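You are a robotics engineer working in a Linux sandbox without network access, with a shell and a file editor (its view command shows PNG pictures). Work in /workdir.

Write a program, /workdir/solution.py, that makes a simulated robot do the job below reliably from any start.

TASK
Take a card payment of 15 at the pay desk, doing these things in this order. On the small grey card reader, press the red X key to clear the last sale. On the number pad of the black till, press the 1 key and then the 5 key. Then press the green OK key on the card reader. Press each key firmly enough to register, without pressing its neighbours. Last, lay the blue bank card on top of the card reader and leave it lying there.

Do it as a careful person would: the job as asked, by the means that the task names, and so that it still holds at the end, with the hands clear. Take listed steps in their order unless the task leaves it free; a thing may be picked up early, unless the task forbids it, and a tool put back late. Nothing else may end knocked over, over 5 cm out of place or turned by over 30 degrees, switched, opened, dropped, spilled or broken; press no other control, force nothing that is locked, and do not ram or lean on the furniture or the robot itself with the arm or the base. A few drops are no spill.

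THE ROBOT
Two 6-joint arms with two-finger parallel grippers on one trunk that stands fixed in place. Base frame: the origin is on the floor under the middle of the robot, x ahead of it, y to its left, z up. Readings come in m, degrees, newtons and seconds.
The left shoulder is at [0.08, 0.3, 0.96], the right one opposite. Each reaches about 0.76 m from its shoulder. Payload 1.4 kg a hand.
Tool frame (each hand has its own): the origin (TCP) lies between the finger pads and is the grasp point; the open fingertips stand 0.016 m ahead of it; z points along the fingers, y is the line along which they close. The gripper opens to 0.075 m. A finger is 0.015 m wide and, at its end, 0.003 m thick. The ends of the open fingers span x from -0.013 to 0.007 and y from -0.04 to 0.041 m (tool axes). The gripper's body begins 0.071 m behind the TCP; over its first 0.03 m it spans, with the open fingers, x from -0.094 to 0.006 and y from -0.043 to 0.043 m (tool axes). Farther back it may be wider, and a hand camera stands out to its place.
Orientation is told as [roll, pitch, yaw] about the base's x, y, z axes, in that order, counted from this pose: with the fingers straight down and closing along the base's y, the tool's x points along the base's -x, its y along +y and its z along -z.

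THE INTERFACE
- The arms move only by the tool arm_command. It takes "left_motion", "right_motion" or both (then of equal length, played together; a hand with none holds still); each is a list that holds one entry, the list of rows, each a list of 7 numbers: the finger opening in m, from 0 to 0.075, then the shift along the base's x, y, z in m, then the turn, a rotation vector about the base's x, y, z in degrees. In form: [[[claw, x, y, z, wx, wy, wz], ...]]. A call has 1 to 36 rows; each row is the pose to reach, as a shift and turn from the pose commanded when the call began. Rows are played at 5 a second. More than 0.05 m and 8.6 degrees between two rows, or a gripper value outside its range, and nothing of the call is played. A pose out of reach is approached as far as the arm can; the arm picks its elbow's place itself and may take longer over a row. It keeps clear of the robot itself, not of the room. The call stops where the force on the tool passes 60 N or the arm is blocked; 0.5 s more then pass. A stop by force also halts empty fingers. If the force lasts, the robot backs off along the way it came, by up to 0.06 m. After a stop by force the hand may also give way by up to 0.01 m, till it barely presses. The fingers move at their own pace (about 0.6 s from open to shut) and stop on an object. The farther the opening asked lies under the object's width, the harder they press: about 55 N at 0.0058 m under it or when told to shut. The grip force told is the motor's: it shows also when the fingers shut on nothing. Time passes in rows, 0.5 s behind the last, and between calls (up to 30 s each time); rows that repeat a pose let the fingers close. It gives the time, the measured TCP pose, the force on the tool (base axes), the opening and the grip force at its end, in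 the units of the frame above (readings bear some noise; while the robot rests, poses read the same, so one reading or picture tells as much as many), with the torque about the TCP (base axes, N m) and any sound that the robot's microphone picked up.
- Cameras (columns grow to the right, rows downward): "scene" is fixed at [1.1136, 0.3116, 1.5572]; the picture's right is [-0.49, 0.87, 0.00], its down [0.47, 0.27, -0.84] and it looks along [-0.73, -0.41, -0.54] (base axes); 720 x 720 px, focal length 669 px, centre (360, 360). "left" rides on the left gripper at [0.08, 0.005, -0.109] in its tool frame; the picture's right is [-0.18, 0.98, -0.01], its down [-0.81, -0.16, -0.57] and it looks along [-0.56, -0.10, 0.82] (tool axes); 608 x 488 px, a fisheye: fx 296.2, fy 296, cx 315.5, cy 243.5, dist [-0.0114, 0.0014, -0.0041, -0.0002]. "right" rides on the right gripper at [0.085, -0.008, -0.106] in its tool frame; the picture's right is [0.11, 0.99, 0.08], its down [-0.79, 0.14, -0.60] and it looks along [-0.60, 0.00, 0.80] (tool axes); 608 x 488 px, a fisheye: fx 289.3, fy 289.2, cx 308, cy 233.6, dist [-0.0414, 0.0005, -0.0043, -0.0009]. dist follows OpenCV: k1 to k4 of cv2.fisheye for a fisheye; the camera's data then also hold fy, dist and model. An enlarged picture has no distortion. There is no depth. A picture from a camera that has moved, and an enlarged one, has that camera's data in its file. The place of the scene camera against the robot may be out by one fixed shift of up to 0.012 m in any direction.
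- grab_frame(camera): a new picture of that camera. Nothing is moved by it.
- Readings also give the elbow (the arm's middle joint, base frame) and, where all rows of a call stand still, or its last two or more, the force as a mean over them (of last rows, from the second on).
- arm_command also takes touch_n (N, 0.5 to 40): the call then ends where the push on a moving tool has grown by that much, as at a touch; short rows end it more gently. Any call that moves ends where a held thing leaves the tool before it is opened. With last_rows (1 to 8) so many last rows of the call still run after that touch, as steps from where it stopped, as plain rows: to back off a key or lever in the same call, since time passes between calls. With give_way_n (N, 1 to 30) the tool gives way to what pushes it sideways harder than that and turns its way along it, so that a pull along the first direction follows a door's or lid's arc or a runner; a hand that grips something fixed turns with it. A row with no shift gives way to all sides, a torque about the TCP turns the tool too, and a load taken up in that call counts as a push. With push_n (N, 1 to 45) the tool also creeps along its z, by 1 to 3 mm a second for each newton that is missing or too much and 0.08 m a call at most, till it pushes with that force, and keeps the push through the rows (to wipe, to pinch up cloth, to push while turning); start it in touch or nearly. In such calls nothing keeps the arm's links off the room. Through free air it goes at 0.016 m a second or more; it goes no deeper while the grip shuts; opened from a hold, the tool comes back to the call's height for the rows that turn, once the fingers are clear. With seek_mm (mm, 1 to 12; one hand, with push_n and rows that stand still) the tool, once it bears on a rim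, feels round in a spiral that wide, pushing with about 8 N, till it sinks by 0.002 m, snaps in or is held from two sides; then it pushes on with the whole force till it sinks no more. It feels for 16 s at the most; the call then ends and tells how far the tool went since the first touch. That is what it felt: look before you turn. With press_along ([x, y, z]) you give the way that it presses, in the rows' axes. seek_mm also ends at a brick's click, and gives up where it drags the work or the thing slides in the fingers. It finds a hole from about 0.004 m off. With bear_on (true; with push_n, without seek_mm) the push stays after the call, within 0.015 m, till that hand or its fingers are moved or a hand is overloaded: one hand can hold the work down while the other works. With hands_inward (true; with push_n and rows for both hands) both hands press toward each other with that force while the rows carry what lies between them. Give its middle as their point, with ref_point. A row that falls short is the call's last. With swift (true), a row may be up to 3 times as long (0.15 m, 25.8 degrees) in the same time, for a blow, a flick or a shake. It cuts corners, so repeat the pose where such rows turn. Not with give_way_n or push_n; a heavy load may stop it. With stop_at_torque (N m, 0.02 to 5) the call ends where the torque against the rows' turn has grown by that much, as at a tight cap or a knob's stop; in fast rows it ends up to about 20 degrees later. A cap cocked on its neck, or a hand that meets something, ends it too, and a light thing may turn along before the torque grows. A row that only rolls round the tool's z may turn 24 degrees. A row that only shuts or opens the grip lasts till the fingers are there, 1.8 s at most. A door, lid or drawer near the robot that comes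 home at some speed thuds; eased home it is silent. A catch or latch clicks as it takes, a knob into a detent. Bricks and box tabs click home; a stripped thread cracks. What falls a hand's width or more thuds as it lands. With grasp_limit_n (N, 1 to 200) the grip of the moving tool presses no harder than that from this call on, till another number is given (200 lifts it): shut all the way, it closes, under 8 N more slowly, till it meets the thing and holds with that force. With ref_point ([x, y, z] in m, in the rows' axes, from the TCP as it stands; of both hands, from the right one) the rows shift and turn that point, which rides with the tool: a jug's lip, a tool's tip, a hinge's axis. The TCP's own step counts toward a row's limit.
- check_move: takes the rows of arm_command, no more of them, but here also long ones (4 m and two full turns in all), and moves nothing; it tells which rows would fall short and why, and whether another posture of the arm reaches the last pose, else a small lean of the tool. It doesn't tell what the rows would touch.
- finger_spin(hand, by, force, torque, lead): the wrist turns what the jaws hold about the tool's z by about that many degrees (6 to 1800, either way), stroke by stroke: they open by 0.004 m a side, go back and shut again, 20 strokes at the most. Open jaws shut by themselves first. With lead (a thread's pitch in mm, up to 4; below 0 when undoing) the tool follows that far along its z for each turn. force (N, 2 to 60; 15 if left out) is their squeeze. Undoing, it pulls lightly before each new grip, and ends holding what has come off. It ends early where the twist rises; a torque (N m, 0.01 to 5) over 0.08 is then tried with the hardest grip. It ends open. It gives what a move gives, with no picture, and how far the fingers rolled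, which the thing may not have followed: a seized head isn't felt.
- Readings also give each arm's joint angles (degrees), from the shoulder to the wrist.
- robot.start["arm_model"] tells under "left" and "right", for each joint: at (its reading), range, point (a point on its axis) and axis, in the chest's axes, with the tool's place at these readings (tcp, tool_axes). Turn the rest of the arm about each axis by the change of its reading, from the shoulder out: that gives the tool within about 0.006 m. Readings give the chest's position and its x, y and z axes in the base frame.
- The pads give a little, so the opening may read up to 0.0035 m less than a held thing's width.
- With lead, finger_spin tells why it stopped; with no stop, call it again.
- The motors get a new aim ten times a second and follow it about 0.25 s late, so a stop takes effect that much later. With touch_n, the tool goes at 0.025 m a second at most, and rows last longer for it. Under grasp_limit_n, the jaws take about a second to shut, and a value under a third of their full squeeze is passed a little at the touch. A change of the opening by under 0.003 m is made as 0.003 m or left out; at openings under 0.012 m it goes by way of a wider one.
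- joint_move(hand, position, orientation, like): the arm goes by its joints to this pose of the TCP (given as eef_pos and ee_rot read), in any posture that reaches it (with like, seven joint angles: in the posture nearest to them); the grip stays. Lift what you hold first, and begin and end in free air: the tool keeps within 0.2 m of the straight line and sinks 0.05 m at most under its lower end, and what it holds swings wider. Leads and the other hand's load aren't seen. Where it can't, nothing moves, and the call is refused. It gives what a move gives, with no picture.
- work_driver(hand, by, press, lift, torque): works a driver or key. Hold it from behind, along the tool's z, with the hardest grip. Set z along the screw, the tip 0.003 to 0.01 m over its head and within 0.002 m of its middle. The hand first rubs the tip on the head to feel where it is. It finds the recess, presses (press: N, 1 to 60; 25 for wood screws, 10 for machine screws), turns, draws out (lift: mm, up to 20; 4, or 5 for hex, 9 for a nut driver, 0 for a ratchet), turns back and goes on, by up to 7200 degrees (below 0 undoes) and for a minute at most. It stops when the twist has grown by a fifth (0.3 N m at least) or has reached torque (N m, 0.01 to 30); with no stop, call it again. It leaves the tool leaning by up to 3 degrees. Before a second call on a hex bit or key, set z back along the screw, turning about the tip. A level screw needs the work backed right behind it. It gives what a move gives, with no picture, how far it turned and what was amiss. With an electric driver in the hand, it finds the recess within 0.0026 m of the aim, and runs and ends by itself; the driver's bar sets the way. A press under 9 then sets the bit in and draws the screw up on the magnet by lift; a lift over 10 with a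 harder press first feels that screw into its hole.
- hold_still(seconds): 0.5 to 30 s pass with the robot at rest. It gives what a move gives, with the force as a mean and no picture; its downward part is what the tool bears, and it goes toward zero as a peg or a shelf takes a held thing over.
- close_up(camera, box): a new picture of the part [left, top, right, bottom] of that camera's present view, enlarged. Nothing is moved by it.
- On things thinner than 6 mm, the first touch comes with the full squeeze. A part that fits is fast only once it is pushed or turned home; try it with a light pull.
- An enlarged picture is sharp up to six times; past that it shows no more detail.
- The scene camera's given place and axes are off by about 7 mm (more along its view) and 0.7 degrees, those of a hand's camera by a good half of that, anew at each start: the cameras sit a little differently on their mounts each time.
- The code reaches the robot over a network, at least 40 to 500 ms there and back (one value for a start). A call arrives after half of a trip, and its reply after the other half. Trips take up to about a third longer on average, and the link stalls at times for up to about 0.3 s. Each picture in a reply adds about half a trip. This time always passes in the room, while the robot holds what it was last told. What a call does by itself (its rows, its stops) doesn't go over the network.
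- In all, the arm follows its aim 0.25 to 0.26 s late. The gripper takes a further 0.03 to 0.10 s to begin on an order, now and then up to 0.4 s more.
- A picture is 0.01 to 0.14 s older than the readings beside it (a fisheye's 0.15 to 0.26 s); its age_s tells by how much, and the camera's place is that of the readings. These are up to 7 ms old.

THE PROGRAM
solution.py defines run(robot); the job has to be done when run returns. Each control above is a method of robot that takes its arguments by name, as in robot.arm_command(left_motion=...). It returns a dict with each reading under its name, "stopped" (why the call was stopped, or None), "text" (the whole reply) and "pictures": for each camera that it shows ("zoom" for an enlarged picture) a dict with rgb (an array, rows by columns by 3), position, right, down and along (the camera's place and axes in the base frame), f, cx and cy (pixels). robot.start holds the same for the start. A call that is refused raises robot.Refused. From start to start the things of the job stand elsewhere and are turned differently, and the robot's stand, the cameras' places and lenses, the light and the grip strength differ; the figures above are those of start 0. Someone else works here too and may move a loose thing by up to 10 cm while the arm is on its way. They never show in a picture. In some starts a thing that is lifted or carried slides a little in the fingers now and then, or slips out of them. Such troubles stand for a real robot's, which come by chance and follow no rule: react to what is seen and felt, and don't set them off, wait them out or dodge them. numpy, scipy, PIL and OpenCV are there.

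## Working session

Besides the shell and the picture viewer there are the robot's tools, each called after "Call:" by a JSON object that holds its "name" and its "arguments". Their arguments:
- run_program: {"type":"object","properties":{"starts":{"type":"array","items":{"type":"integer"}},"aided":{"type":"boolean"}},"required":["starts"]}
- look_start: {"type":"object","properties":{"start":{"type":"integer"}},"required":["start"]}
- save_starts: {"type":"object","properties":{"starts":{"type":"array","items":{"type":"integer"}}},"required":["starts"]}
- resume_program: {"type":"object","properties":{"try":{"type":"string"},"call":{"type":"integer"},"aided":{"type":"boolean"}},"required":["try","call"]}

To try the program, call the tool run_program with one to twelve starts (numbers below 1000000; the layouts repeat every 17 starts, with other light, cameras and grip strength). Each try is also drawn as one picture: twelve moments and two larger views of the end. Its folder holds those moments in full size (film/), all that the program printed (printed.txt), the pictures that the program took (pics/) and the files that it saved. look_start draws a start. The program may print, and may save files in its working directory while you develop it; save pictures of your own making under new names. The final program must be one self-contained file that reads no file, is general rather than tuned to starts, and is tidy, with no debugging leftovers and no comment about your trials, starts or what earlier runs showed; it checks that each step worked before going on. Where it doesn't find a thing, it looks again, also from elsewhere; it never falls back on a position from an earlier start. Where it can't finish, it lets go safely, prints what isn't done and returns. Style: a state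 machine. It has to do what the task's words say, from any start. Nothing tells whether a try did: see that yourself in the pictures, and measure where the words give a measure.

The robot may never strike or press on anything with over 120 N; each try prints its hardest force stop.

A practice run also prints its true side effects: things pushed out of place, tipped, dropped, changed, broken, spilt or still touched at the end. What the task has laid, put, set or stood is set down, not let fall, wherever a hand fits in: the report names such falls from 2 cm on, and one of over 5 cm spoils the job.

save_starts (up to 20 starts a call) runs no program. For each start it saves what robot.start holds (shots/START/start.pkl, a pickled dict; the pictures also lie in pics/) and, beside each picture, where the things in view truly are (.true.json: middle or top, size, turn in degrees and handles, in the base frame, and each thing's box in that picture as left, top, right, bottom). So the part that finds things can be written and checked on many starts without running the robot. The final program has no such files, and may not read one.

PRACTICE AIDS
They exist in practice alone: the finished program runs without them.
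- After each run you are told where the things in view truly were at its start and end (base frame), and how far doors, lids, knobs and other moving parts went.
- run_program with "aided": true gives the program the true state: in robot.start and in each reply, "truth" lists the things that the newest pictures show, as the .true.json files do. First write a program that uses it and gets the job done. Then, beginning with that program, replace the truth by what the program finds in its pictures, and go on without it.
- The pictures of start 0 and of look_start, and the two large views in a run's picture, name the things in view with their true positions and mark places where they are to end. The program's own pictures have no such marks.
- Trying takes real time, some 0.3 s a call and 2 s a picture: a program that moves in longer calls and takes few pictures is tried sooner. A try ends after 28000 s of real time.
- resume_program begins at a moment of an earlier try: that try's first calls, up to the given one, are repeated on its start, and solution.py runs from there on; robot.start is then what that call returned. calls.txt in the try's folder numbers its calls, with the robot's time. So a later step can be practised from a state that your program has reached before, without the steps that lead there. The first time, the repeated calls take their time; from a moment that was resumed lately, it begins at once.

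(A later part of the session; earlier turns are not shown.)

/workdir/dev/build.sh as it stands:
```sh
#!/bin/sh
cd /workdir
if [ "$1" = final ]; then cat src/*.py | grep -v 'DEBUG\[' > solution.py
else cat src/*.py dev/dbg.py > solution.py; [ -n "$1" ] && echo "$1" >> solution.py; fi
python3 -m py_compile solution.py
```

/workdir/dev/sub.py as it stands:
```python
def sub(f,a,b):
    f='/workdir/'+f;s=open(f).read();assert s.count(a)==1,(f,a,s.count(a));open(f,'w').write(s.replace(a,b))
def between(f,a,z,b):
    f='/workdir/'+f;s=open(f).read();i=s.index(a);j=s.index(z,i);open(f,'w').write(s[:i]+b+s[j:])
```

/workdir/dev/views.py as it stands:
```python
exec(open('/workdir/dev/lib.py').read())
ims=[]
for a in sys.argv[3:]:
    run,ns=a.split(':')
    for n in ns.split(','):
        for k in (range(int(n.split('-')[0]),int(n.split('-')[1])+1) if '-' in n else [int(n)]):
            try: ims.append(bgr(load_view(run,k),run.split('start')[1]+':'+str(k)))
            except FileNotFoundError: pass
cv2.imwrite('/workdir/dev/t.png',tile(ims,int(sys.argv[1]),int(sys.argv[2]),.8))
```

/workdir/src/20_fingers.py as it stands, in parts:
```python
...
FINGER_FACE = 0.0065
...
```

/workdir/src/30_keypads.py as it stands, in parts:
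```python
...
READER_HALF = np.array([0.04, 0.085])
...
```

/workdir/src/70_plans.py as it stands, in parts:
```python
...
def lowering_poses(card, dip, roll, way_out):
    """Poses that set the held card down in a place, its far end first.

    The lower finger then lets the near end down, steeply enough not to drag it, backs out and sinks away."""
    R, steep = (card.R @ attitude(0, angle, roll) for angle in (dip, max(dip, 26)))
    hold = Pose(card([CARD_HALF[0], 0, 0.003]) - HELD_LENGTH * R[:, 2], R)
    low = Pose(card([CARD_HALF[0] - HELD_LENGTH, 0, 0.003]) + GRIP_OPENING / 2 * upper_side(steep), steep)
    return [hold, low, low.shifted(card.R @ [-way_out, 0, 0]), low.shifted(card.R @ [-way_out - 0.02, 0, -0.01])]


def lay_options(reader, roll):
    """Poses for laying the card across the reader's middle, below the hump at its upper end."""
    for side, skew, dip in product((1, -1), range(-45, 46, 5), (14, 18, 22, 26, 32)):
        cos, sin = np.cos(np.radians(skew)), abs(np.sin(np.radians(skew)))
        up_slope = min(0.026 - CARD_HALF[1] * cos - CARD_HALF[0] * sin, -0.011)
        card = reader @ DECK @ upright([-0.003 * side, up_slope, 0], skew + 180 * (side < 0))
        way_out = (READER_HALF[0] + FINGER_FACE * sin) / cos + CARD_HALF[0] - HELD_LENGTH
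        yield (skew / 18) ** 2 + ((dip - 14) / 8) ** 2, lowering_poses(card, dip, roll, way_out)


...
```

Call:
{"name": "resume_program", "arguments": {"try": "017_start0", "call": 109, "aided": true}}

```text
start 0: the program ran to its end; ended at 186 s after 19 calls; force stops 0; side effects: none; picture: runs/019_start0/film.png
truly, at the start (base frame, m): card reader cancel key middle [0.557, -0.003, 0.924], slid to -0.0 (shut 0.0, open 0.002); till one key middle [0.65, -0.27, 1.061], slid to -0.0 (shut 0.0, open 0.002); till five key middle [0.672, -0.295, 1.068], slid to -0.0 (shut 0.0, open 0.002); card reader enter key middle [0.563, 0.029, 0.924], slid to -0.0 (shut 0.0, open 0.002); bank card middle [0.565, 0.144, 0.9], turned -175.0 degrees; card reader middle [0.488, 0.027, 0.926], turned 79.0 degrees; salad token middle [0.461, 0.325, 0.902], turned -66.0 degrees; salad token middle [0.532, 0.382, 0.902], turned -169.0 degrees; salad token middle [0.506, 0.444, 0.902], turned -104.0 degrees; salad token middle [0.506, 0.517, 0.902], turned -148.0 degrees; card reader five key middle [0.528, 0.019, 0.93], slid to -0.0 (shut 0.0, open 0.002); salad token middle [0.428, 0.629, 0.902], turned -131.0 degrees; till cash key middle [0.623, -0.414, 1.053], slid to -0.0 (shut 0.0, open 0.002); index card middle [0.603, 0.526, 0.901], turned -46.0 degrees
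truly, at the end (base frame, m): card reader cancel key middle [0.554, 0.001, 0.924], slid to -0.0 (shut 0.0, open 0.002); till one key middle [0.65, -0.27, 1.061], slid to -0.0 (shut 0.0, open 0.002); till five key middle [0.672, -0.295, 1.068], slid to -0.0 (shut 0.0, open 0.002); card reader enter key middle [0.56, 0.034, 0.924], slid to -0.0 (shut 0.0, open 0.002); bank card middle [0.512, 0.024, 0.934], turned 118.0 degrees; card reader middle [0.485, 0.031, 0.926], turned 80.0 degrees; salad token middle [0.461, 0.325, 0.902], turned -66.0 degrees; salad token middle [0.532, 0.382, 0.902], turned -169.0 degrees; rubber stamp middle [0.769, 0.209, 0.939], turned -80.0 degrees; salad token middle [0.506, 0.444, 0.902], turned -104.0 degrees; till cash key middle [0.623, -0.414, 1.053], slid to -0.0 (shut 0.0, open 0.002); grow kit middle [0.496, 0.051, 0.617], turned -139.0 degrees; ink pad middle [0.782, 0.387, 0.908], turned -100.0 degrees; till void key middle [0.691, -0.416, 1.075], slid to -0.0 (shut 0.0, open 0.002); grow kit middle [0.52, -0.083, 0.617], turned -69.0 degrees
truly, parts that move: card reader cancel key slides from 0 (shut) to 2 (open) mm: -0 at the start, -0 to -0 on the way, -0 at the end; till one key slides from 0 (shut) to 2 (open) mm: -0 at the start, -0 to -0 on the way, -0 at the end; till five key slides from 0 (shut) to 2 (open) mm: -0 at the start, -0 to -0 on the way, -0 at the end; card reader enter key slides from 0 (shut) to 2 (open) mm: -0 at the start, -0 to -0 on the way, -0 at the end; card reader five key slides from 0 (shut) to 2 (open) mm: -0 at the start, -0 to -0 on the way, -0 at the end; till cash key slides from 0 (shut) to 2 (open) mm: -0 at the start, -0 to -0 on the way, -0 at the end; till void key slides from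 0 (shut) to 2 (open) mm: -0 at the start, -0 to -0 on the way, -0 at the end; till cash drawer slides from 0 (shut) to 300 (open) mm: 0 at the start, 0 to 0 on the way, 0 at the end
v2 in hand [-0.3  0.1 32.4] on reader [  0.8 -25.3  50.5] 36 tilt 26 reader [487.  28.] 0.0
v4 in hand [-0.  -3.9 32.9] on reader [  1.6 -24.1  46.5] 36 tilt 24 reader [487.  28.] 0.0119
v6 in hand [ 1.6  0.7 35.5] on reader [  1.2 -27.3  36.5] 37 tilt 11 reader [487.  27.] 0.032
v8 in hand [ 0.6 27.3 69. ] on reader [ -2.2 -27.8  34.5] 38 tilt 7 reader [485.  31.] 0.032
v10 in hand [  4.4 -34.6  99.4] on reader [ -2.2 -27.8  34.5] 38 tilt 7 reader [485.  31.] 0.032
```

```bash
cd /workdir && python3 dev/views.py 4 400 019_start0:1,5,7,9,2,6,8,10; cat runs/019_start0/log.txt | cut -c1-150
```

```text
  0.0 plan 9.8 [-20.8   9.9 127.3 -14.9 -38.5 102.4]
  0.0 plan 2.2 [-31.6   6.1 102.5  26.8  -8.8 109.7]
168.4   measure card reader v0 [473.3  30.8 898.5] 80 0.76
168.4 plan 9.8 [-20.9   8.9 127.5 -14.4 -37.8 101.8]
174.8   held 0.0 52.3 42.1 in hand [-0.3  0.1 32.4] dip 25 lag [ 0.2 -1.1  4.4]
174.8 !! v2 in hand [-0.3  0.1 32.4] on reader [  0.8 -25.3  50.5] 36 tilt 26 reader [487.  28.] 0.0
176.7 !! v4 in hand [-0.  -3.9 32.9] on reader [  1.6 -24.1  46.5] 36 tilt 24 reader [487.  28.] 0.01
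180.2 !! v6 in hand [ 1.6  0.7 35.5] on reader [  1.2 -27.3  36.5] 37 tilt 11 reader [487.  27.] 0.03
183.4 !! v8 in hand [ 0.6 27.3 69. ] on reader [ -2.2 -27.8  34.5] 38 tilt 7 reader [485.  31.] 0.03
185.9 !! v10 in hand [  4.4 -34.6  99.4] on reader [ -2.2 -27.8  34.5] 38 tilt 7 reader [485.  31.] 0.03
```

View /workdir/dev/t.png

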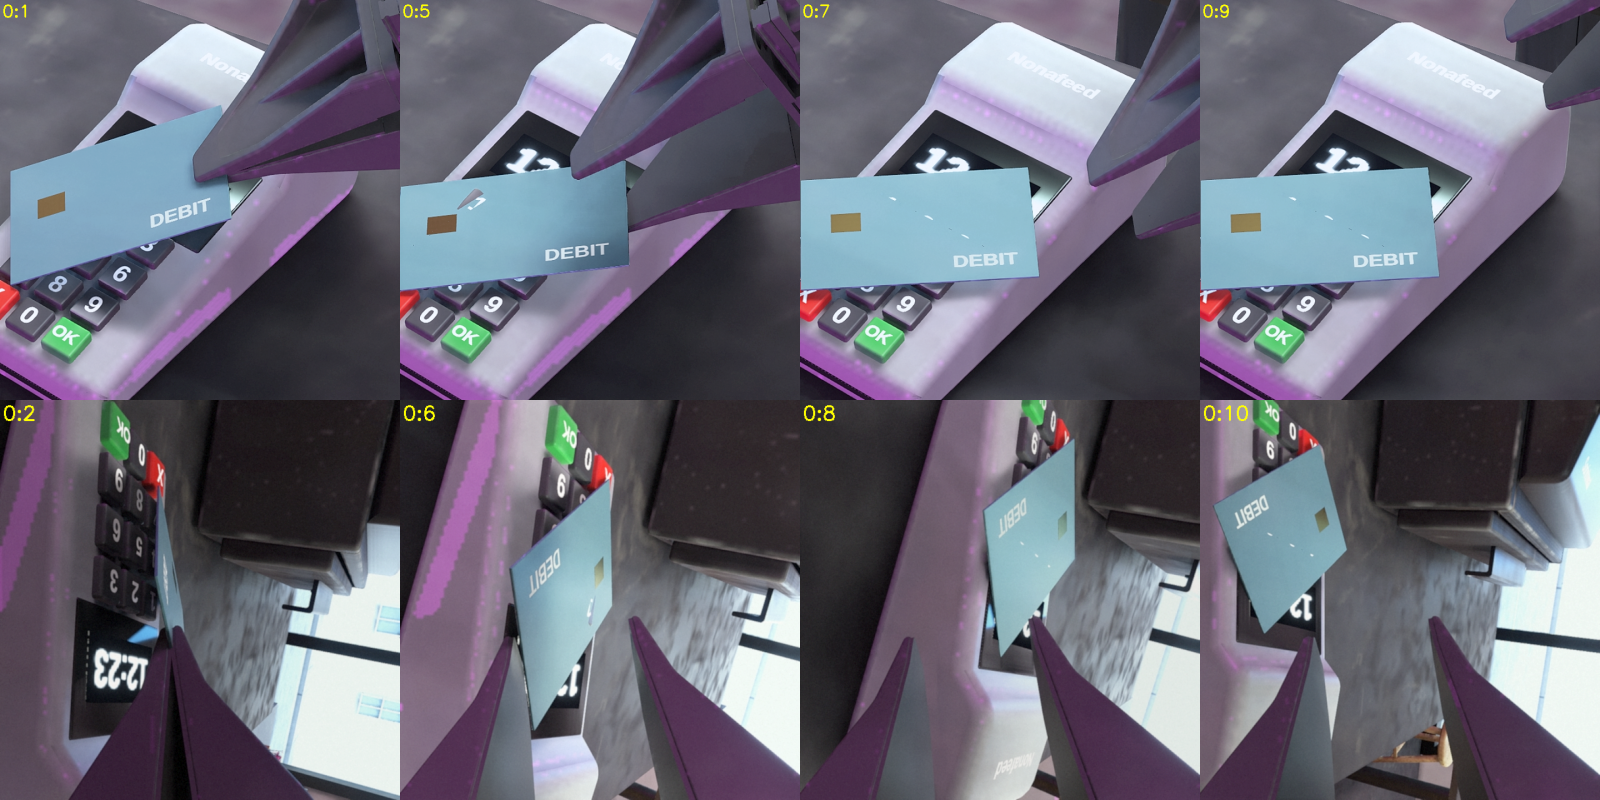

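```bash
cd /workdir && python3 - <<'E'
exec(open('/workdir/dev/sub.py').read())
sub('src/70_plans.py','HELD_LENGTH, 0, 0.003])','HELD_LENGTH, 0, 0.005])')
sub('src/70_plans.py','min(0.026 -','min(0.031 -')
sub('src/70_plans.py','(READER_HALF[0] + FINGER_FACE * sin) / cos','(READER_HALF[0] + 0.004 + FINGER_FACE * sin) / cos')
E
cat > dev/sum.sh <<'E'
#!/bin/sh
cd /workdir/runs
for d in $(ls -d $1_start* | sort -V); do echo "== $d pushes $(grep -c 'stroke end' $d/log.txt) $(grep offsets $d/log.txt | cut -c1-6) $(grep offsets $d/log.txt | sed 's/.*cpu/cpu/')"; grep -E "held|lagging" $d/log.txt | cut -c1-110; grep film $d/log.txt | tail -1 | sed 's/.*on reader/   on reader/'; grep "on deck" $d/log.txt; done
E
chmod +x dev/sum.sh; dev/build.sh "MOST_FAILURES=3"
```

```text
(no output)
```

Call:
{"name": "run_program", "arguments": {"starts": [5,6,7,8,9,10,11,12], "aided": true}}

```text
start 5: the program ran to its end; ended at 257 s after 122 calls; force stops 0; side effects: none; picture: runs/020_start5/film.png
truly, at the start (base frame, m): card reader cancel key middle [0.581, 0.142, 0.917], slid to -0.0 (shut 0.0, open 0.002); till one key middle [0.675, -0.311, 1.053], slid to -0.0 (shut 0.0, open 0.002); till five key middle [0.7, -0.333, 1.061], slid to -0.0 (shut 0.0, open 0.002); card reader enter key middle [0.554, 0.123, 0.917], slid to -0.0 (shut 0.0, open 0.002); bank card middle [0.532, 0.21, 0.893], turned -163.0 degrees; card reader middle [0.61, 0.073, 0.919], turned -145.0 degrees; salad token middle [0.347, 0.385, 0.895], turned -60.0 degrees; salad token middle [0.363, 0.56, 0.895], turned 42.0 degrees; salad token middle [0.353, 0.323, 0.895], turned -40.0 degrees; salad token middle [0.463, 0.497, 0.895], turned -159.0 degrees; salad token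 middle [0.431, 0.326, 0.895], turned -146.0 degrees; index card middle [0.535, 0.531, 0.893], turned -112.0 degrees; grow kit middle [0.514, -0.198, 0.612], turned -50.0 degrees; grow kit middle [0.554, -0.352, 0.612], turned -88.0 degrees; till cash drawer middle [0.703, -0.334, 0.929], slid to 0.0 (shut 0.0, open 0.3); till cash key middle [0.665, -0.457, 1.046], slid to -0.0 (shut 0.0, open 0.002)
truly, at the end (base frame, m): card reader cancel key middle [0.581, 0.142, 0.917], slid to -0.0 (shut 0.0, open 0.002); till one key middle [0.675, -0.311, 1.053], slid to -0.0 (shut 0.0, open 0.002); till five key middle [0.7, -0.333, 1.061], slid to -0.0 (shut 0.0, open 0.002); card reader enter key middle [0.554, 0.123, 0.917], slid to -0.0 (shut 0.0, open 0.002); bank card middle [0.594, 0.087, 0.928], turned -149.0 degrees; card reader middle [0.61, 0.073, 0.919], turned -145.0 degrees; salad token middle [0.347, 0.385, 0.895], turned -60.0 degrees; salad token middle [0.353, 0.323, 0.895], turned -40.0 degrees; salad token middle [0.363, 0.56, 0.895], turned 42.0 degrees; salad token middle [0.431, 0.326, 0.895], turned -146.0 degrees; salad token middle [0.463, 0.497, 0.895], turned -159.0 degrees; index card middle [0.535, 0.531, 0.893], turned -112.0 degrees; till cash key middle [0.665, -0.457, 1.046], slid to -0.0 (shut 0.0, open 0.002)
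truly, parts that move: card reader cancel key slides from 0 (shut) to 2 (open) mm: -0 at the start, -0 to 2 on the way, -0 at the end; till one key slides from 0 (shut) to 2 (open) mm: -0 at the start, -0 to 2 on the way, -0 at the end; till five key slides from 0 (shut) to 2 (open) mm: -0 at the start, -0 to 2 on the way, -0 at the end; card reader enter key slides from 0 (shut) to 2 (open) mm: -0 at the start, -0 to 2 on the way, -0 at the end; till cash drawer slides from 0 (shut) to 300 (open) mm: 0 at the start, 0 to 0 on the way, 0 at the end; till cash key slides from 0 (shut) to 2 (open) mm: -0 at the start, -0 to -0 on the way, -0 at the end; bags drawer slides from 0 (shut) to 334 (open) mm: 0 at the start, 0 to 0 on the way, 0 at the end; card reader five key slides from 0 (shut) to 2 (open) mm: -0 at the start, -0 to -0 on the way, -0 at the end
The payment is taken and the card lies on the card reader.

start 6: the program ran to its end; ended at 219 s after 127 calls; force stops 0; side effects: none; picture: runs/020_start6/film.png
truly, at the start (base frame, m): card reader cancel key middle [0.494, 0.194, 0.92], slid to -0.0 (shut 0.0, open 0.002); till one key middle [0.658, -0.212, 1.056], slid to -0.0 (shut 0.0, open 0.002); till five key middle [0.683, -0.234, 1.064], slid to -0.0 (shut 0.0, open 0.002); card reader enter key middle [0.461, 0.199, 0.92], slid to -0.0 (shut 0.0, open 0.002); bank card middle [0.332, 0.304, 0.896], turned -164.0 degrees; card reader middle [0.466, 0.124, 0.922], turned 171.0 degrees; salad token middle [0.322, 0.401, 0.898], turned 120.0 degrees; salad token middle [0.327, 0.544, 0.898], turned 162.0 degrees; salad token middle [0.414, 0.511, 0.898], turned -67.0 degrees; salad token middle [0.31, 0.659, 0.898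], turned -76.0 degrees; salad token middle [0.445, 0.412, 0.898], turned 164.0 degrees; grow kit middle [0.49, -0.382, 0.619], turned -76.0 degrees; grow kit middle [0.45, -0.082, 0.619], turned -82.0 degrees; index card middle [0.489, 0.702, 0.897], turned -89.0 degrees; grow kit middle [0.581, -0.253, 0.619], turned -37.0 degrees; till cash key middle [0.65, -0.358, 1.049], slid to -0.0 (shut 0.0, open 0.002)
truly, at the end (base frame, m): card reader cancel key middle [0.494, 0.194, 0.92], slid to -0.0 (shut 0.0, open 0.002); till one key middle [0.658, -0.212, 1.056], slid to -0.0 (shut 0.0, open 0.002); till five key middle [0.683, -0.234, 1.064], slid to -0.0 (shut 0.0, open 0.002); card reader enter key middle [0.461, 0.199, 0.92], slid to -0.0 (shut 0.0, open 0.002); bank card middle [0.477, 0.151, 0.93], turned 177.0 degrees; card reader middle [0.465, 0.124, 0.922], turned 171.0 degrees; salad token middle [0.322, 0.401, 0.898], turned 120.0 degrees; salad token middle [0.327, 0.544, 0.898], turned 162.0 degrees; salad token middle [0.445, 0.412, 0.898], turned 164.0 degrees; salad token middle [0.414, 0.511, 0.898], turned -67.0 degrees; salad token middle [0.31, 0.659, 0.898], turned -76.0 degrees; card reader five key middle [0.472, 0.165, 0.926], slid to -0.0 (shut 0.0, open 0.002); till cash key middle [0.65, -0.358, 1.049], slid to -0.0 (shut 0.0, open 0.002); index card middle [0.489, 0.702, 0.897], turned -89.0 degrees
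truly, parts that move: card reader cancel key slides from 0 (shut) to 2 (open) mm: -0 at the start, -0 to 2 on the way, -0 at the end; till one key slides from 0 (shut) to 2 (open) mm: -0 at the start, -0 to 2 on the way, -0 at the end; till five key slides from 0 (shut) to 2 (open) mm: -0 at the start, -0 to 2 on the way, -0 at the end; card reader enter key slides from 0 (shut) to 2 (open) mm: -0 at the start, -0 to 2 on the way, -0 at the end; till cash key slides from 0 (shut) to 2 (open) mm: -0 at the start, -0 to -0 on the way, -0 at the end; card reader five key slides from 0 (shut) to 2 (open) mm: -0 at the start, -0 to -0 on the way, -0 at the end; till cash drawer slides from 0 (shut) to 300 (open) mm: 0 at the start, 0 to 0 on the way, 0 at the end; till void key slides from 0 (shut) to 2 (open) mm: -0 at the start, -0 to -0 on the way, -0 at the end
The payment is taken and the card lies on the card reader.

start 7: the program ran to its end; ended at 211 s after 115 calls; force stops 0; side effects: none; picture: runs/020_start7/film.png
truly, at the start (base frame, m): card reader cancel key middle [0.629, 0.269, 0.923], slid to -0.0 (shut 0.0, open 0.002); till one key middle [0.636, -0.299, 1.06], slid to -0.0 (shut 0.0, open 0.002); till five key middle [0.657, -0.325, 1.067], slid to -0.0 (shut 0.0, open 0.002); card reader enter key middle [0.605, 0.291, 0.923], slid to -0.0 (shut 0.0, open 0.002); bank card middle [0.437, 0.247, 0.899], turned -177.0 degrees; card reader middle [0.568, 0.225, 0.925], turned 138.0 degrees; salad token middle [0.423, 0.386, 0.901], turned -6.0 degrees; salad token middle [0.414, 0.471, 0.901], turned -70.0 degrees; salad token middle [0.509, 0.385, 0.901], turned -154.0 degrees; card reader five key middle [0.595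, 0.256, 0.93], slid to -0.0 (shut 0.0, open 0.002); salad token middle [0.545, 0.506, 0.901], turned -107.0 degrees; till cash key middle [0.605, -0.442, 1.053], slid to -0.0 (shut 0.0, open 0.002); salad token middle [0.507, 0.607, 0.901], turned -97.0 degrees; till void key middle [0.673, -0.446, 1.074], slid to -0.0 (shut 0.0, open 0.002)
truly, at the end (base frame, m): card reader cancel key middle [0.629, 0.269, 0.923], slid to -0.0 (shut 0.0, open 0.002); till one key middle [0.636, -0.299, 1.06], slid to -0.0 (shut 0.0, open 0.002); till five key middle [0.657, -0.325, 1.067], slid to -0.0 (shut 0.0, open 0.002); card reader enter key middle [0.605, 0.291, 0.923], slid to -0.0 (shut 0.0, open 0.002); bank card middle [0.576, 0.243, 0.935], turned 144.0 degrees; card reader middle [0.568, 0.225, 0.925], turned 138.0 degrees; salad token middle [0.414, 0.471, 0.901], turned -70.0 degrees; salad token middle [0.423, 0.386, 0.901], turned -6.0 degrees; salad token middle [0.509, 0.385, 0.901], turned -154.0 degrees; salad token middle [0.545, 0.506, 0.901], turned -107.0 degrees; till cash key middle [0.605, -0.442, 1.053], slid to -0.0 (shut 0.0, open 0.002); salad token middle [0.507, 0.607, 0.901], turned -97.0 degrees; card reader five key middle [0.595, 0.256, 0.93], slid to -0.0 (shut 0.0, open 0.002); till void key middle [0.673, -0.446, 1.074], slid to -0.0 (shut 0.0, open 0.002); index card middle [0.612, 0.628, 0.9], turned -83.0 degrees; till cash drawer middle [0.659, -0.326, 0.935], slid to 0.0 (shut 0.0, open 0.3)
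truly, parts that move: card reader cancel key slides from 0 (shut) to 2 (open) mm: -0 at the start, -0 to 2 on the way, -0 at the end; till one key slides from 0 (shut) to 2 (open) mm: -0 at the start, -0 to 2 on the way, -0 at the end; till five key slides from 0 (shut) to 2 (open) mm: -0 at the start, -0 to 2 on the way, -0 at the end; card reader enter key slides from 0 (shut) to 2 (open) mm: -0 at the start, -0 to 2 on the way, -0 at the end; card reader five key slides from 0 (shut) to 2 (open) mm: -0 at the start, -0 to -0 on the way, -0 at the end; till cash key slides from 0 (shut) to 2 (open) mm: -0 at the start, -0 to -0 on the way, -0 at the end; till void key slides from 0 (shut) to 2 (open) mm: -0 at the start, -0 to -0 on the way, -0 at the end; till cash drawer slides from 0 (shut) to 300 (open) mm: 0 at the start, 0 to 0 on the way, 0 at the end
Trouble while sliding the card to the counter's edge: the card is not where it was expected
The payment is taken and the card lies on the card reader.

start 8: the program ran to its end; ended at 245 s after 138 calls; force stops 0; side effects: none; picture: runs/020_start8/film.png
truly, at the start (base frame, m): card reader cancel key middle [0.573, 0.037, 0.915], slid to -0.0 (shut 0.0, open 0.002); till one key middle [0.664, -0.258, 1.051], slid to -0.0 (shut 0.0, open 0.002); till five key middle [0.687, -0.281, 1.059], slid to -0.0 (shut 0.0, open 0.002); card reader enter key middle [0.606, 0.039, 0.915], slid to -0.0 (shut 0.0, open 0.002); bank card middle [0.458, 0.302, 0.891], turned 158.0 degrees; card reader middle [0.586, 0.111, 0.917], turned 3.0 degrees; salad token middle [0.39, 0.418, 0.893], turned -118.0 degrees; salad token middle [0.456, 0.427, 0.893], turned -79.0 degrees; salad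 token middle [0.424, 0.546, 0.893], turned -55.0 degrees; card reader five key middle [0.588, 0.07, 0.921], slid to -0.0 (shut 0.0, open 0.002); grow kit middle [0.502, -0.248, 0.613], turned -55.0 degrees; grow kit middle [0.467, 0.087, 0.613], turned -85.0 degrees; grow kit middle [0.499, -0.434, 0.613], turned -67.0 degrees; salad token middle [0.501, 0.564, 0.893], turned -19.0 degrees; till cash drawer middle [0.69, -0.282, 0.927], slid to 0.0 (shut 0.0, open 0.3); till cash key middle [0.645, -0.402, 1.044], slid to -0.0 (shut 0.0, open 0.002)
truly, at the end (base frame, m): card reader cancel key middle [0.573, 0.037, 0.915], slid to -0.0 (shut 0.0, open 0.002); till one key middle [0.664, -0.258, 1.051], slid to -0.0 (shut 0.0, open 0.002); till five key middle [0.687, -0.281, 1.059], slid to -0.0 (shut 0.0, open 0.002); card reader enter key middle [0.606, 0.039, 0.915], slid to -0.0 (shut 0.0, open 0.002); bank card middle [0.588, 0.101, 0.927], turned 172.0 degrees; card reader middle [0.586, 0.111, 0.917], turned 3.0 degrees; salad token middle [0.39, 0.418, 0.893], turned -118.0 degrees; salad token middle [0.39, 0.347, 0.893], turned 40.0 degrees; salad token middle [0.456, 0.427, 0.893], turned -79.0 degrees; salad token middle [0.424, 0.546, 0.893], turned -55.0 degrees; salad token middle [0.501, 0.564, 0.893], turned -19.0 degrees; till cash key middle [0.645, -0.402, 1.044], slid to -0.0 (shut 0.0, open 0.002); index card middle [0.573, 0.57, 0.891], turned -58.0 degrees
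truly, parts that move: card reader cancel key slides from 0 (shut) to 2 (open) mm: -0 at the start, -0 to 2 on the way, -0 at the end; till one key slides from 0 (shut) to 2 (open) mm: -0 at the start, -0 to 2 on the way, -0 at the end; till five key slides from 0 (shut) to 2 (open) mm: -0 at the start, -0 to 2 on the way, -0 at the end; card reader enter key slides from 0 (shut) to 2 (open) mm: -0 at the start, -0 to 2 on the way, -0 at the end; card reader five key slides from 0 (shut) to 2 (open) mm: -0 at the start, -0 to -0 on the way, -0 at the end; till cash drawer slides from 0 (shut) to 300 (open) mm: 0 at the start, 0 to 0 on the way, 0 at the end; till cash key slides from 0 (shut) to 2 (open) mm: -0 at the start, -0 to -0 on the way, -0 at the end; till void key slides from 0 (shut) to 2 (open) mm: -0 at the start, -0 to -0 on the way, -0 at the end
The payment is taken and the card lies on the card reader.

start 9: the program ran to its end; ended at 180 s after 94 calls; force stops 0; side effects: none; picture: runs/020_start9/film.png
truly, at the start (base frame, m): card reader cancel key middle [0.581, 0.11, 0.922], slid to -0.0 (shut 0.0, open 0.002); till one key middle [0.647, -0.261, 1.059], slid to -0.0 (shut 0.0, open 0.002); till five key middle [0.667, -0.287, 1.066], slid to -0.0 (shut 0.0, open 0.002); card reader enter key middle [0.549, 0.102, 0.922], slid to -0.0 (shut 0.0, open 0.002); bank card middle [0.497, 0.232, 0.898], turned -16.0 degrees; card reader middle [0.582, 0.034, 0.924], turned -167.0 degrees; salad token middle [0.479, 0.426, 0.9], turned -75.0 degrees; salad token middle [0.563, 0.447, 0.9], turned -146.0 degrees; salad token middle [0.565, 0.507, 0.9], turned -1.0 degrees; card reader five key middle [0.573, 0.074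, 0.928], slid to -0.0 (shut 0.0, open 0.002); salad token middle [0.523, 0.573, 0.9], turned 166.0 degrees; till cash key middle [0.607, -0.401, 1.051], slid to -0.0 (shut 0.0, open 0.002); index card middle [0.666, 0.444, 0.899], turned -129.0 degrees; salad token middle [0.563, 0.625, 0.9], turned 88.0 degrees; till void key middle [0.675, -0.409, 1.073], slid to -0.0 (shut 0.0, open 0.002)
truly, at the end (base frame, m): card reader cancel key middle [0.584, 0.107, 0.922], slid to -0.0 (shut 0.0, open 0.002); till one key middle [0.647, -0.261, 1.059], slid to -0.0 (shut 0.0, open 0.002); till five key middle [0.667, -0.287, 1.066], slid to -0.0 (shut 0.0, open 0.002); card reader enter key middle [0.552, 0.1, 0.922], slid to -0.0 (shut 0.0, open 0.002); bank card middle [0.576, 0.046, 0.934], turned 11.0 degrees; card reader middle [0.584, 0.032, 0.924], turned -167.0 degrees; salad token middle [0.479, 0.426, 0.9], turned -75.0 degrees; till cash key middle [0.607, -0.401, 1.051], slid to -0.0 (shut 0.0, open 0.002); salad token middle [0.563, 0.447, 0.9], turned -146.0 degrees; salad token middle [0.523, 0.573, 0.9], turned 166.0 degrees; salad token middle [0.565, 0.507, 0.9], turned -1.0 degrees; salad token middle [0.563, 0.625, 0.9], turned 88.0 degrees; till void key middle [0.675, -0.409, 1.073], slid to -0.0 (shut 0.0, open 0.002)
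truly, parts that move: card reader cancel key slides from 0 (shut) to 2 (open) mm: -0 at the start, -0 to 2 on the way, -0 at the end; till one key slides from 0 (shut) to 2 (open) mm: -0 at the start, -0 to 2 on the way, -0 at the end; till five key slides from 0 (shut) to 2 (open) mm: -0 at the start, -0 to 2 on the way, -0 at the end; card reader enter key slides from 0 (shut) to 2 (open) mm: -0 at the start, -0 to 2 on the way, -0 at the end; card reader five key slides from 0 (shut) to 2 (open) mm: -0 at the start, -0 to -0 on the way, -0 at the end; till cash key slides from 0 (shut) to 2 (open) mm: -0 at the start, -0 to -0 on the way, -0 at the end; till void key slides from 0 (shut) to 2 (open) mm: -0 at the start, -0 to -0 on the way, -0 at the end; till cash drawer slides from 0 (shut) to 300 (open) mm: 0 at the start, 0 to 0 on the way, 0 at the end
The payment is taken and the card lies on the card reader.

start 10: the program ran to its end; ended at 240 s after 106 calls; force stops 0; side effects: none; picture: runs/020_start10/film.png
truly, at the start (base frame, m): card reader cancel key middle [0.427, -0.095, 0.926], slid to -0.0 (shut 0.0, open 0.002); till one key middle [0.678, -0.281, 1.063], slid to -0.0 (shut 0.0, open 0.002); till five key middle [0.703, -0.303, 1.07], slid to -0.0 (shut 0.0, open 0.002); card reader enter key middle [0.446, -0.122, 0.926], slid to -0.0 (shut 0.0, open 0.002); bank card middle [0.411, 0.172, 0.902], turned -65.0 degrees; card reader middle [0.497, -0.066, 0.928], turned -55.0 degrees; salad token middle [0.308, 0.536, 0.904], turned 148.0 degrees; salad token middle [0.352, 0.436, 0.904], turned -53.0 degrees; salad token middle [0.396, 0.525, 0.904], turned 175.0 degrees; salad token middle [0.41, 0.417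, 0.904], turned 157.0 degrees; salad token middle [0.374, 0.316, 0.904], turned 124.0 degrees; card reader five key middle [0.463, -0.089, 0.932], slid to -0.0 (shut 0.0, open 0.002); index card middle [0.476, 0.451, 0.903], turned -83.0 degrees; grow kit middle [0.502, -0.149, 0.624], turned -88.0 degrees; grow kit middle [0.575, -0.315, 0.624], turned -78.0 degrees; bags drawer middle [0.417, 0.534, 0.706], slid to 0.0617 (shut 0.0, open 0.334)
truly, at the end (base frame, m): card reader cancel key middle [0.434, -0.099, 0.926], slid to -0.0 (shut 0.0, open 0.002); till one key middle [0.678, -0.281, 1.063], slid to -0.0 (shut 0.0, open 0.002); till five key middle [0.703, -0.303, 1.07], slid to -0.0 (shut 0.0, open 0.002); card reader enter key middle [0.455, -0.125, 0.926], slid to -0.0 (shut 0.0, open 0.002); bank card middle [0.494, -0.078, 0.938], turned -50.0 degrees; card reader middle [0.503, -0.067, 0.928], turned -52.0 degrees; salad token middle [0.352, 0.436, 0.904], turned -53.0 degrees; salad token middle [0.374, 0.316, 0.904], turned 124.0 degrees; salad token middle [0.41, 0.417, 0.904], turned 157.0 degrees; salad token middle [0.396, 0.525, 0.904], turned 175.0 degrees; index card middle [0.476, 0.451, 0.903], turned -83.0 degrees; card reader five key middle [0.47, -0.092, 0.932], slid to -0.0 (shut 0.0, open 0.002); till cash key middle [0.672, -0.427, 1.055], slid to -0.0 (shut 0.0, open 0.002); bags drawer middle [0.417, 0.534, 0.706], slid to 0.0617 (shut 0.0, open 0.334)
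truly, parts that move: card reader cancel key slides from 0 (shut) to 2 (open) mm: -0 at the start, -0 to 2 on the way, -0 at the end; till one key slides from 0 (shut) to 2 (open) mm: -0 at the start, -0 to 2 on the way, -0 at the end; till five key slides from 0 (shut) to 2 (open) mm: -0 at the start, -0 to 2 on the way, -0 at the end; card reader enter key slides from 0 (shut) to 2 (open) mm: -0 at the start, -0 to 2 on the way, -0 at the end; card reader five key slides from 0 (shut) to 2 (open) mm: -0 at the start, -0 to -0 on the way, -0 at the end; bags drawer slides from 0 (shut) to 334 (open) mm: 61.7 at the start, 61.7 to 61.7 on the way, 61.7 at the end; till cash key slides from 0 (shut) to 2 (open) mm: -0 at the start, -0 to -0 on the way, -0 at the end; till cash drawer slides from 0 (shut) to 300 (open) mm: 0 at the start, 0 to 0 on the way, 0 at the end
The payment is taken and the card lies on the card reader.

start 11: the program ran to its end; ended at 72 s after 31 calls; force stops 0; side effects: none; picture: runs/020_start11/film.png
truly, at the start (base frame, m): card reader cancel key middle [0.594, 0.215, 0.934], slid to -0.0 (shut 0.0, open 0.002); till one key middle [0.678, -0.095, 1.07], slid to -0.0 (shut 0.0, open 0.002); till five key middle [0.704, -0.117, 1.078], slid to -0.0 (shut 0.0, open 0.002); card reader enter key middle [0.616, 0.239, 0.934], slid to -0.0 (shut 0.0, open 0.002); bank card middle [0.43, 0.422, 0.91], turned 125.0 degrees; card reader middle [0.549, 0.275, 0.936], turned 49.0 degrees; salad token middle [0.375, 0.516, 0.912], turned 173.0 degrees; salad token middle [0.358, 0.628, 0.912], turned 16.0 degrees; salad token middle [0.433, 0.629, 0.912], turned -141.0 degrees; salad token middle [0.353,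 0.712, 0.912], turned -121.0 degrees; salad token middle [0.43, 0.705, 0.912], turned -161.0 degrees; grow kit middle [0.544, -0.311, 0.634], turned -57.0 degrees; grow kit middle [0.569, -0.124, 0.634], turned -91.0 degrees; card reader five key middle [0.58, 0.248, 0.94], slid to -0.0 (shut 0.0, open 0.002); till cash key middle [0.671, -0.241, 1.063], slid to -0.0 (shut 0.0, open 0.002); till cash drawer middle [0.706, -0.118, 0.946], slid to 0.0 (shut 0.0, open 0.3)
truly, at the end (base frame, m): card reader cancel key middle [0.599, 0.215, 0.934], slid to -0.0 (shut 0.0, open 0.002); till one key middle [0.678, -0.095, 1.07], slid to -0.0 (shut 0.0, open 0.002); till five key middle [0.704, -0.117, 1.078], slid to -0.0 (shut 0.0, open 0.002); card reader enter key middle [0.62, 0.241, 0.934], slid to -0.0 (shut 0.0, open 0.002); bank card middle [0.43, 0.422, 0.91], turned 125.0 degrees; card reader middle [0.553, 0.275, 0.936], turned 50.0 degrees; salad token middle [0.375, 0.516, 0.912], turned 173.0 degrees; salad token middle [0.358, 0.628, 0.912], turned 16.0 degrees; salad token middle [0.433, 0.629, 0.912], turned -141.0 degrees; salad token middle [0.353, 0.712, 0.912], turned -121.0 degrees; salad token middle [0.43, 0.705, 0.912], turned -161.0 degrees; card reader five key middle [0.584, 0.249, 0.94], slid to -0.0 (shut 0.0, open 0.002)
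truly, parts that move: card reader cancel key slides from 0 (shut) to 2 (open) mm: -0 at the start, -0 to 2 on the way, -0 at the end; till one key slides from 0 (shut) to 2 (open) mm: -0 at the start, -0 to 2 on the way, -0 at the end; till five key slides from 0 (shut) to 2 (open) mm: -0 at the start, -0 to -0 on the way, -0 at the end; card reader enter key slides from 0 (shut) to 2 (open) mm: -0 at the start, -0 to -0 on the way, -0 at the end; card reader five key slides from 0 (shut) to 2 (open) mm: -0 at the start, -0 to -0 on the way, -0 at the end; till cash key slides from 0 (shut) to 2 (open) mm: -0 at the start, -0 to -0 on the way, -0 at the end; till cash drawer slides from 0 (shut) to 300 (open) mm: 0 at the start, 0 to 0 on the way, 0 at the end; till void key slides from 0 (shut) to 2 (open) mm: -0 at the start, -0 to -0 on the way, -0 at the end
Trouble while pressing 5 on the till: the right arm finds no posture for it
Trouble while pressing 5 on the till: the right arm finds no posture for it
Trouble while pressing 5 on the till: the right arm finds no posture for it
Not done: pressing 5 on the till; pressing OK on the card reader; finding the bank card; sliding the card to the counter's edge; picking up the card; laying the card on the card reader; checking that the card lies on the card reader

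start 12: the program ran to its end; ended at 202 s after 102 calls; force stops 0; side effects: none; picture: runs/020_start12/film.png
truly, at the start (base frame, m): card reader cancel key middle [0.664, 0.195, 0.917], slid to -0.0 (shut 0.0, open 0.002); till one key middle [0.672, -0.206, 1.053], slid to -0.0 (shut 0.0, open 0.002); till five key middle [0.694, -0.23, 1.061], slid to -0.0 (shut 0.0, open 0.002); card reader enter key middle [0.631, 0.199, 0.917], slid to -0.0 (shut 0.0, open 0.002); bank card middle [0.479, 0.206, 0.893], turned -139.0 degrees; card reader middle [0.638, 0.124, 0.919], turned 172.0 degrees; salad token middle [0.444, 0.395, 0.895], turned 23.0 degrees; salad token middle [0.506, 0.421, 0.895], turned 170.0 degrees; salad token middle [0.441, 0.533, 0.895], turned 104.0 degrees; salad token middle [0.431, 0.601, 0.895], turned 155.0 degrees; card reader five key middle [0.643, 0.165, 0.923], slid to -0.0 (shut 0.0, open 0.002); grow kit middle [0.56, -0.373, 0.608], turned -127.0 degrees; till cash key middle [0.648, -0.35, 1.046], slid to -0.0 (shut 0.0, open 0.002); grow kit middle [0.564, -0.216, 0.608], turned -78.0 degrees; grow kit middle [0.508, 0.117, 0.608], turned -69.0 degrees; till cash drawer middle [0.697, -0.231, 0.929], slid to 0.0 (shut 0.0, open 0.3)
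truly, at the end (base frame, m): card reader cancel key middle [0.671, 0.186, 0.917], slid to -0.0 (shut 0.0, open 0.002); till one key middle [0.672, -0.206, 1.053], slid to -0.0 (shut 0.0, open 0.002); till five key middle [0.694, -0.23, 1.061], slid to -0.0 (shut 0.0, open 0.002); card reader enter key middle [0.638, 0.191, 0.917], slid to -0.0 (shut 0.0, open 0.002); bank card middle [0.641, 0.136, 0.928], turned 167.0 degrees; card reader middle [0.642, 0.116, 0.919], turned 170.0 degrees; salad token middle [0.444, 0.395, 0.895], turned 23.0 degrees; salad token middle [0.441, 0.533, 0.895], turned 104.0 degrees; salad token middle [0.506, 0.421, 0.895], turned 170.0 degrees; salad token middle [0.431, 0.601, 0.895], turned 155.0 degrees; till cash key middle [0.648, -0.35, 1.046], slid to -0.0 (shut 0.0, open 0.002); salad token middle [0.535, 0.671, 0.895], turned -119.0 degrees
truly, parts that move: card reader cancel key slides from 0 (shut) to 2 (open) mm: -0 at the start, -0 to 2 on the way, -0 at the end; till one key slides from 0 (shut) to 2 (open) mm: -0 at the start, -0 to 2 on the way, -0 at the end; till five key slides from 0 (shut) to 2 (open) mm: -0 at the start, -0 to 2 on the way, -0 at the end; card reader enter key slides from 0 (shut) to 2 (open) mm: -0 at the start, -0 to 2 on the way, -0 at the end; card reader five key slides from 0 (shut) to 2 (open) mm: -0 at the start, -0 to -0 on the way, -0 at the end; till cash key slides from 0 (shut) to 2 (open) mm: -0 at the start, -0 to -0 on the way, -0 at the end; till cash drawer slides from 0 (shut) to 300 (open) mm: 0 at the start, 0 to 0 on the way, 0 at the end; till void key slides from 0 (shut) to 2 (open) mm: -0 at the start, -0 to -0 on the way, -0 at the end
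The payment is taken and the card lies on the card reader.
```

```bash
cd /workdir && dev/sum.sh 020; tail -22 runs/020_start11/log.txt | cut -c1-130; grep -B12 -A3 '!! Trouble' runs/020_start7/log.txt | cut -c1-130
```

```text
== 020_start5 pushes 6 257.1  cpu 12.64
 34.4    lagging [14.6  1.3 36.3] [-4.9  2.3  5.8]
 58.4    lagging [ 6.6 -2.7 57.8] [-3.2 -1.1  7.9]
 71.9    lagging [ 5.8 -1.9 63.4] [-3.9 -0.1  7.9]
 95.7    lagging [14.4 -1.8 34.6] [ 2.4  0.6 10. ]
219.2   held 0.0 56.4 39.7 in hand [ 2.3  0.6 31.9] dip 23 lag [-0.3  1.2  1.5]
232.0   held 0.0 55.8 39.7 in hand [ 3.2  0.1 35.6] dip 13 lag [ 0.5 -0.1  8.1]
   on reader [  5.1 -20.6  35.5] -4 tilt 5 reader [610.  73.]
250.9 on deck 0.34 0.32 [  4. -20.   0.] -5.0
== 020_start6 pushes 3 219.0  cpu 15.28
 67.0    lagging [ 6.8  0.6 48.6] [-9.1 -1.6  4. ]
 82.5    lagging [ 9.   0.3 62.9] [-4.6 -1.  10.1]
183.6   held 0.0 56.4 39.1 in hand [23.2 -0.6 35. ] dip 23 lag [  2.7 -16.6  17.5]
192.5    lagging [  3.5 -17.8  24. ] [ 1.6 -0.3  1.8]
200.3   held 0.0 56.8 39.1 in hand [21.9  0.9 38.4] dip 14 lag [  3.7 -18.9  20.6]
   on reader [ -7.6 -28.5  34.5] 6 tilt 4 reader [465. 124.]
213.7 on deck 0.32 0.35 [-10. -28.   0.] 5.0
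== 020_start7 pushes 4 210.5  cpu 14.88
 26.7    lagging [20.5  3.4 44.5] [0.3 1.8 8.9]
 46.1    lagging [ 5.8 -0.2 50.4] [-7.   0.   6.7]
 56.7    lagging [ 4.7  0.1 54.5] [-3.1 -0.6  8.8]
 79.8    lagging [19.   4.6 39.6] [1.5 1.4 8. ]
174.6   held 0.0 50.5 38.9 in hand [ 2.5  3.1 32.1] dip 24 lag [ 0.6 -0.7  0.6]
190.9   held 0.0 49.7 38.9 in hand [ 3.7  0.2 27.5] dip 15 lag [ 2.  -0.   4.7]
   on reader [  6.1 -18.7  36.5] 6 tilt 5 reader [568. 225.]
205.1 on deck 0.32 0.37 [  6. -16.   0.] 5.0
== 020_start8 pushes 8 244.5  cpu 13.95
 28.9    lagging [ 15.5 -16.6  46.5] [ 0.5 -2.   9.6]
 48.6    lagging [ 6.3  1.3 55.6] [-6.   0.1  6.1]
 61.2    lagging [ 6.5 -1.  56.4] [-10.1  -0.3   4.5]
 83.4    lagging [ 19.  -20.4  51.3] [ 0.3 -1.1  9.6]
212.3   held 0.0 54.9 42.8 in hand [ 3.4  0.4 31.2] dip 23 lag [0.5 0.3 1.7]
223.1   held 0.0 55.4 42.8 in hand [ 5.   0.5 31.9] dip 20 lag [-0.6 -1.3  5.2]
   on reader [  1.5 -10.1  36.5] -11 tilt 6 reader [586. 111.]
238.9 on deck 0.33 0.34 [  0. -10.   0.] -10.0
== 020_start9 pushes 3 179.6  cpu 11.19
 31.7    lagging [18.5  1.3 38.7] [ 3.7 -0.1  9.2]
 51.5    lagging [ 7.4  4.6 54.5] [-7.5 -0.3  7.4]
 62.5    lagging [ 5.6  3.  58.5] [-4.2  0.7  7.9]
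 81.6    lagging [16.4 -0.1 36.7] [-4.3  3.1  6.9]
147.2   held 0.0 53.4 36.6 in hand [-0.3  0.3 31. ] dip 23 lag [ 1. -0.  2.]
159.4   held 0.0 53.7 36.6 in hand [-1.5  1.7 33.4] dip 13 lag [0.3 2.7 4.3]
   on reader [  4.6 -15.4  36.5] -2 tilt 6 reader [584.  32.]
173.4 on deck 0.32 0.34 [  4. -14.   0.] 0.0
== 020_start10 pushes 3 240.0  cpu 11.45
 51.4    lagging [  6.8 -17.9  39.7] [-1.2 -1.7  8.4]
 75.0    lagging [ 6.2  1.7 59. ] [-6.9 -1.2  7.6]
 91.3    lagging [ 5.9 -0.7 64.3] [-13.4  -0.1   4. ]
116.7    lagging [ 10.  -20.9  46.5] [-1.6 -1.   7.4]
203.1   held 0.0 56.6 44.0 in hand [ 0.3  0.4 30.5] dip 25 lag [ 0.9 -0.6  1.8]
216.0   held 0.0 56.6 44.0 in hand [ 4.   1.  33.1] dip 18 lag [ 0.  -1.   4.2]
   on reader [  3.1 -13.9  36.5] 2 tilt 6 reader [503. -67.]
233.4 on deck 0.33 0.34 [  4. -12.   0.] 0.0
== 020_start11 pushes 0  71.8  cpu 5.11
 37.5    lagging [21.7 -3.8 40.9] [-5.8  0.5  4.6]
 62.6    lagging [ 4.   5.9 67.1] [-11.1  -3.8   6.4]
== 020_start12 pushes 3 201.8  cpu 11.11
 35.6    lagging [24.   0.6 54.3] [-1.9  0.8  7.3]
 61.8    lagging [ 7.6  1.8 60. ] [-6.8 -0.8  8.2]
 77.0    lagging [ 6.6  3.2 64.6] [-7.1  0.1  7.5]
 98.9    lagging [26.8  1.6 46.3] [-9.   3.   5.8]
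170.0   held 0.0 54.8 44.0 in hand [ 1.4  1.5 29.6] dip 23 lag [0.3 0.6 0.3]
183.9   held 0.0 55.2 44.0 in hand [ 2.5  0.5 29.8] dip 14 lag [ 0.1 -0.5  5.5]
   on reader [  4.5 -19.5  35.5] -3 tilt 5 reader [642. 116.]
195.7 on deck 0.33 0.3 [  4. -18.   0.] -5.0
 32.4   measure card reader v4 [536.3 279.7 901.2] 50 0.69
 34.9 aim [584.2 215.6 928.5] [0.8 0.5 6.3]
 37.5    told: ['heard: click']
 37.5    lagging [21.7 -3.8 40.9] [-5.8  0.5  4.6]
 37.5   pressed 1 [ 2.9  0.7 -5.7] [-5.8  0.5  4.6]
 40.1 == ENTER_ONE call 21
 44.7 plan 2.8 [ 20.3  32.3  66.5  22.   12.4 -82.3]
 50.8   measure till v5 [ 669.5 -113.6  908.6] -83 0.58
 56.5 aim [ 688.4  -83.3 1073.3] [-0.9 -0.3 21.9]
 56.5   measure till v6 [ 671.1 -116.   908.9] -83 0.58
 59.8 aim [ 690.   -85.7 1073.7] [ 0.2 -1.2  5. ]
 62.6    told: ['heard: click']
 62.6    lagging [ 4.   5.9 67.1] [-11.1  -3.8   6.4]
 62.6   pressed 1 [ 0.3 -0.5 -5.7] [-11.1  -3.8   6.4]
 65.3 == ENTER_FIVE call 30
 65.3 !! Trouble while pressing 5 on the till: the right arm finds no posture for it
 65.3 == ENTER_FIVE call 30
 65.3 !! Trouble while pressing 5 on the till: the right arm finds no posture for it
 65.3 == ENTER_FIVE call 30
 65.3 !! Trouble while pressing 5 on the till: the right arm finds no posture for it
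 71.8 offsets [-0.   1.2  1.   2.4  0.8  0.6] [-0.   0.4 -0.2 -2.8  1.5  1.9] cpu 5.11
 71.8 !! Not done: pressing 5 on the till; pressing OK on the card reader; finding the bank card; sliding the card to the counter'
 74.8   measure card reader v11 [548.9 218.2 894. ] 139 0.75
 77.5 aim [587.1 288.7 921.3] [ 0.6 -0.7  7.5]
 79.8    told: ['heard: click']
 79.8    lagging [19.   4.6 39.6] [1.5 1.4 8. ]
 79.8   pressed 2 [ 0.2 -0.3 -6.4] [1.5 1.4 8. ]
 82.0 == FIND_CARD call 48
 82.0   spot bank card v11 None None 0.0
 82.0 plan 0.6 [-15.9  -7.3  80.9  85.1   5.9 -14.8]
 86.7 == SLIDE_CARD call 52
 86.7 plan 0.9 [-9.6 19.4 86.5 59.2  0.   0. ]
 90.3   measure bank card v13 [458.7 279.4 892.7] 3 1.0
 90.3 missed by [45.4 39.3 -3.3] -0.33
 90.3 !! Trouble while sliding the card to the counter's edge: the card is not where it was expected
 90.3 == FIND_CARD call 54
 90.3 plan 0.4 [-5.3 -0.2 74.8 83.5  2.  -4.9]
 93.4 == SLIDE_CARD call 57
```

```bash
cd /workdir && grep -A22 'TAKE_CARD' runs/020_start6/log.txt | cut -c1-140; grep -B6 TAKE_CARD runs/020_start6/log.txt | cut -c1-140; grep -il "short" runs/*/printed.txt runs/*/log.txt | head
```

```text
158.9 == TAKE_CARD call 104
158.9 plan 3.4 [-67.9 -12.8 162.3   6.2  63.5  26.8]
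164.7   measure bank card v24 [306.6 222.4 896.8] 13 1.0
175.1   film v24 in hand [13.5  6.  33.8] on reader [167.1 -76.8   0.5] 23 tilt 0 reader [465. 124.]
179.3   film v24 in hand [ 16.2 -15.1  34.3] on reader [161.7 -74.6  15.5] 29 tilt 21 reader [465. 124.]
182.2   film v24 in hand [ 23.1 -15.7  33. ] on reader [160.3 -65.7  26.5] 37 tilt 38 reader [465. 124.]
183.6   held 0.0 56.4 39.1 in hand [23.2 -0.6 35. ] dip 23 lag [  2.7 -16.6  17.5]
186.8   film v24 in hand [22.4 -1.5 34.8] on reader [137.  -91.7  51.5] 39 tilt 23 reader [465. 124.]
186.8 == LAY_CARD call 114
186.8 plan 0.2 [-37.1  -1.1 157.8 -53.2  17.9  74.7]
186.8 plan 1.5 [-35.2 -14.  129.1   8.8  13.9  69.8]
192.5    lagging [  3.5 -17.8  24. ] [ 1.6 -0.3  1.8]
192.5   measure card reader v25 [466.2 122.6 898.9] 171 0.71
192.5 plan 0.2 [-36.7  -0.2 156.8 -53.   19.4  74.4]
200.3   held 0.0 56.8 39.1 in hand [21.9  0.9 38.4] dip 14 lag [  3.7 -18.9  20.6]
200.3   film v25 in hand [21.9  0.9 38.4] on reader [ -7.4 -23.4  49.5] 8 tilt 20 reader [465. 124.]
201.7   film v25 in hand [ 30.9 -11.8  41.6] on reader [ -7.6 -28.5  34.5] 6 tilt 4 reader [465. 124.]
205.5   film v25 in hand [ 35.1 -10.3  36.7] on reader [ -7.6 -28.5  34.5] 6 tilt 4 reader [465. 124.]
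208.1   film v25 in hand [36.2 16.1 62.4] on reader [ -7.6 -28.5  34.5] 6 tilt 4 reader [465. 124.]
210.5 == CHECK_CARD call 124
210.5 plan 0.0 [-30.7  14.1  67.7  68.4   3.6  83.8]
213.7 on deck 0.32 0.35 [-10. -28.   0.] 5.0
219.0 offsets [-0.  -0.3  0.1  0.2 -0.2 -1.9] [ 0.  -0.  -1.1 -2.7 -0.1 -0.7] cpu 15.28
155.4 stroke end [ 1.9 -0.1  1.2] [9.9, 6.9, 4.1, 1.9]
157.3 == SLIDE_CARD call 101
157.3 plan 0.9 [-16.8  -2.3 110.9  56.5   0.   -0. ]
158.9   measure bank card v22 [308.7 223.2 899.4] 10 1.0
158.9 missed by [ 0.3 -1.6  0.6] -4.89
158.9 edge -0.7 3.7 1.05
158.9 == TAKE_CARD call 104
runs/002_start0/printed.txt
```

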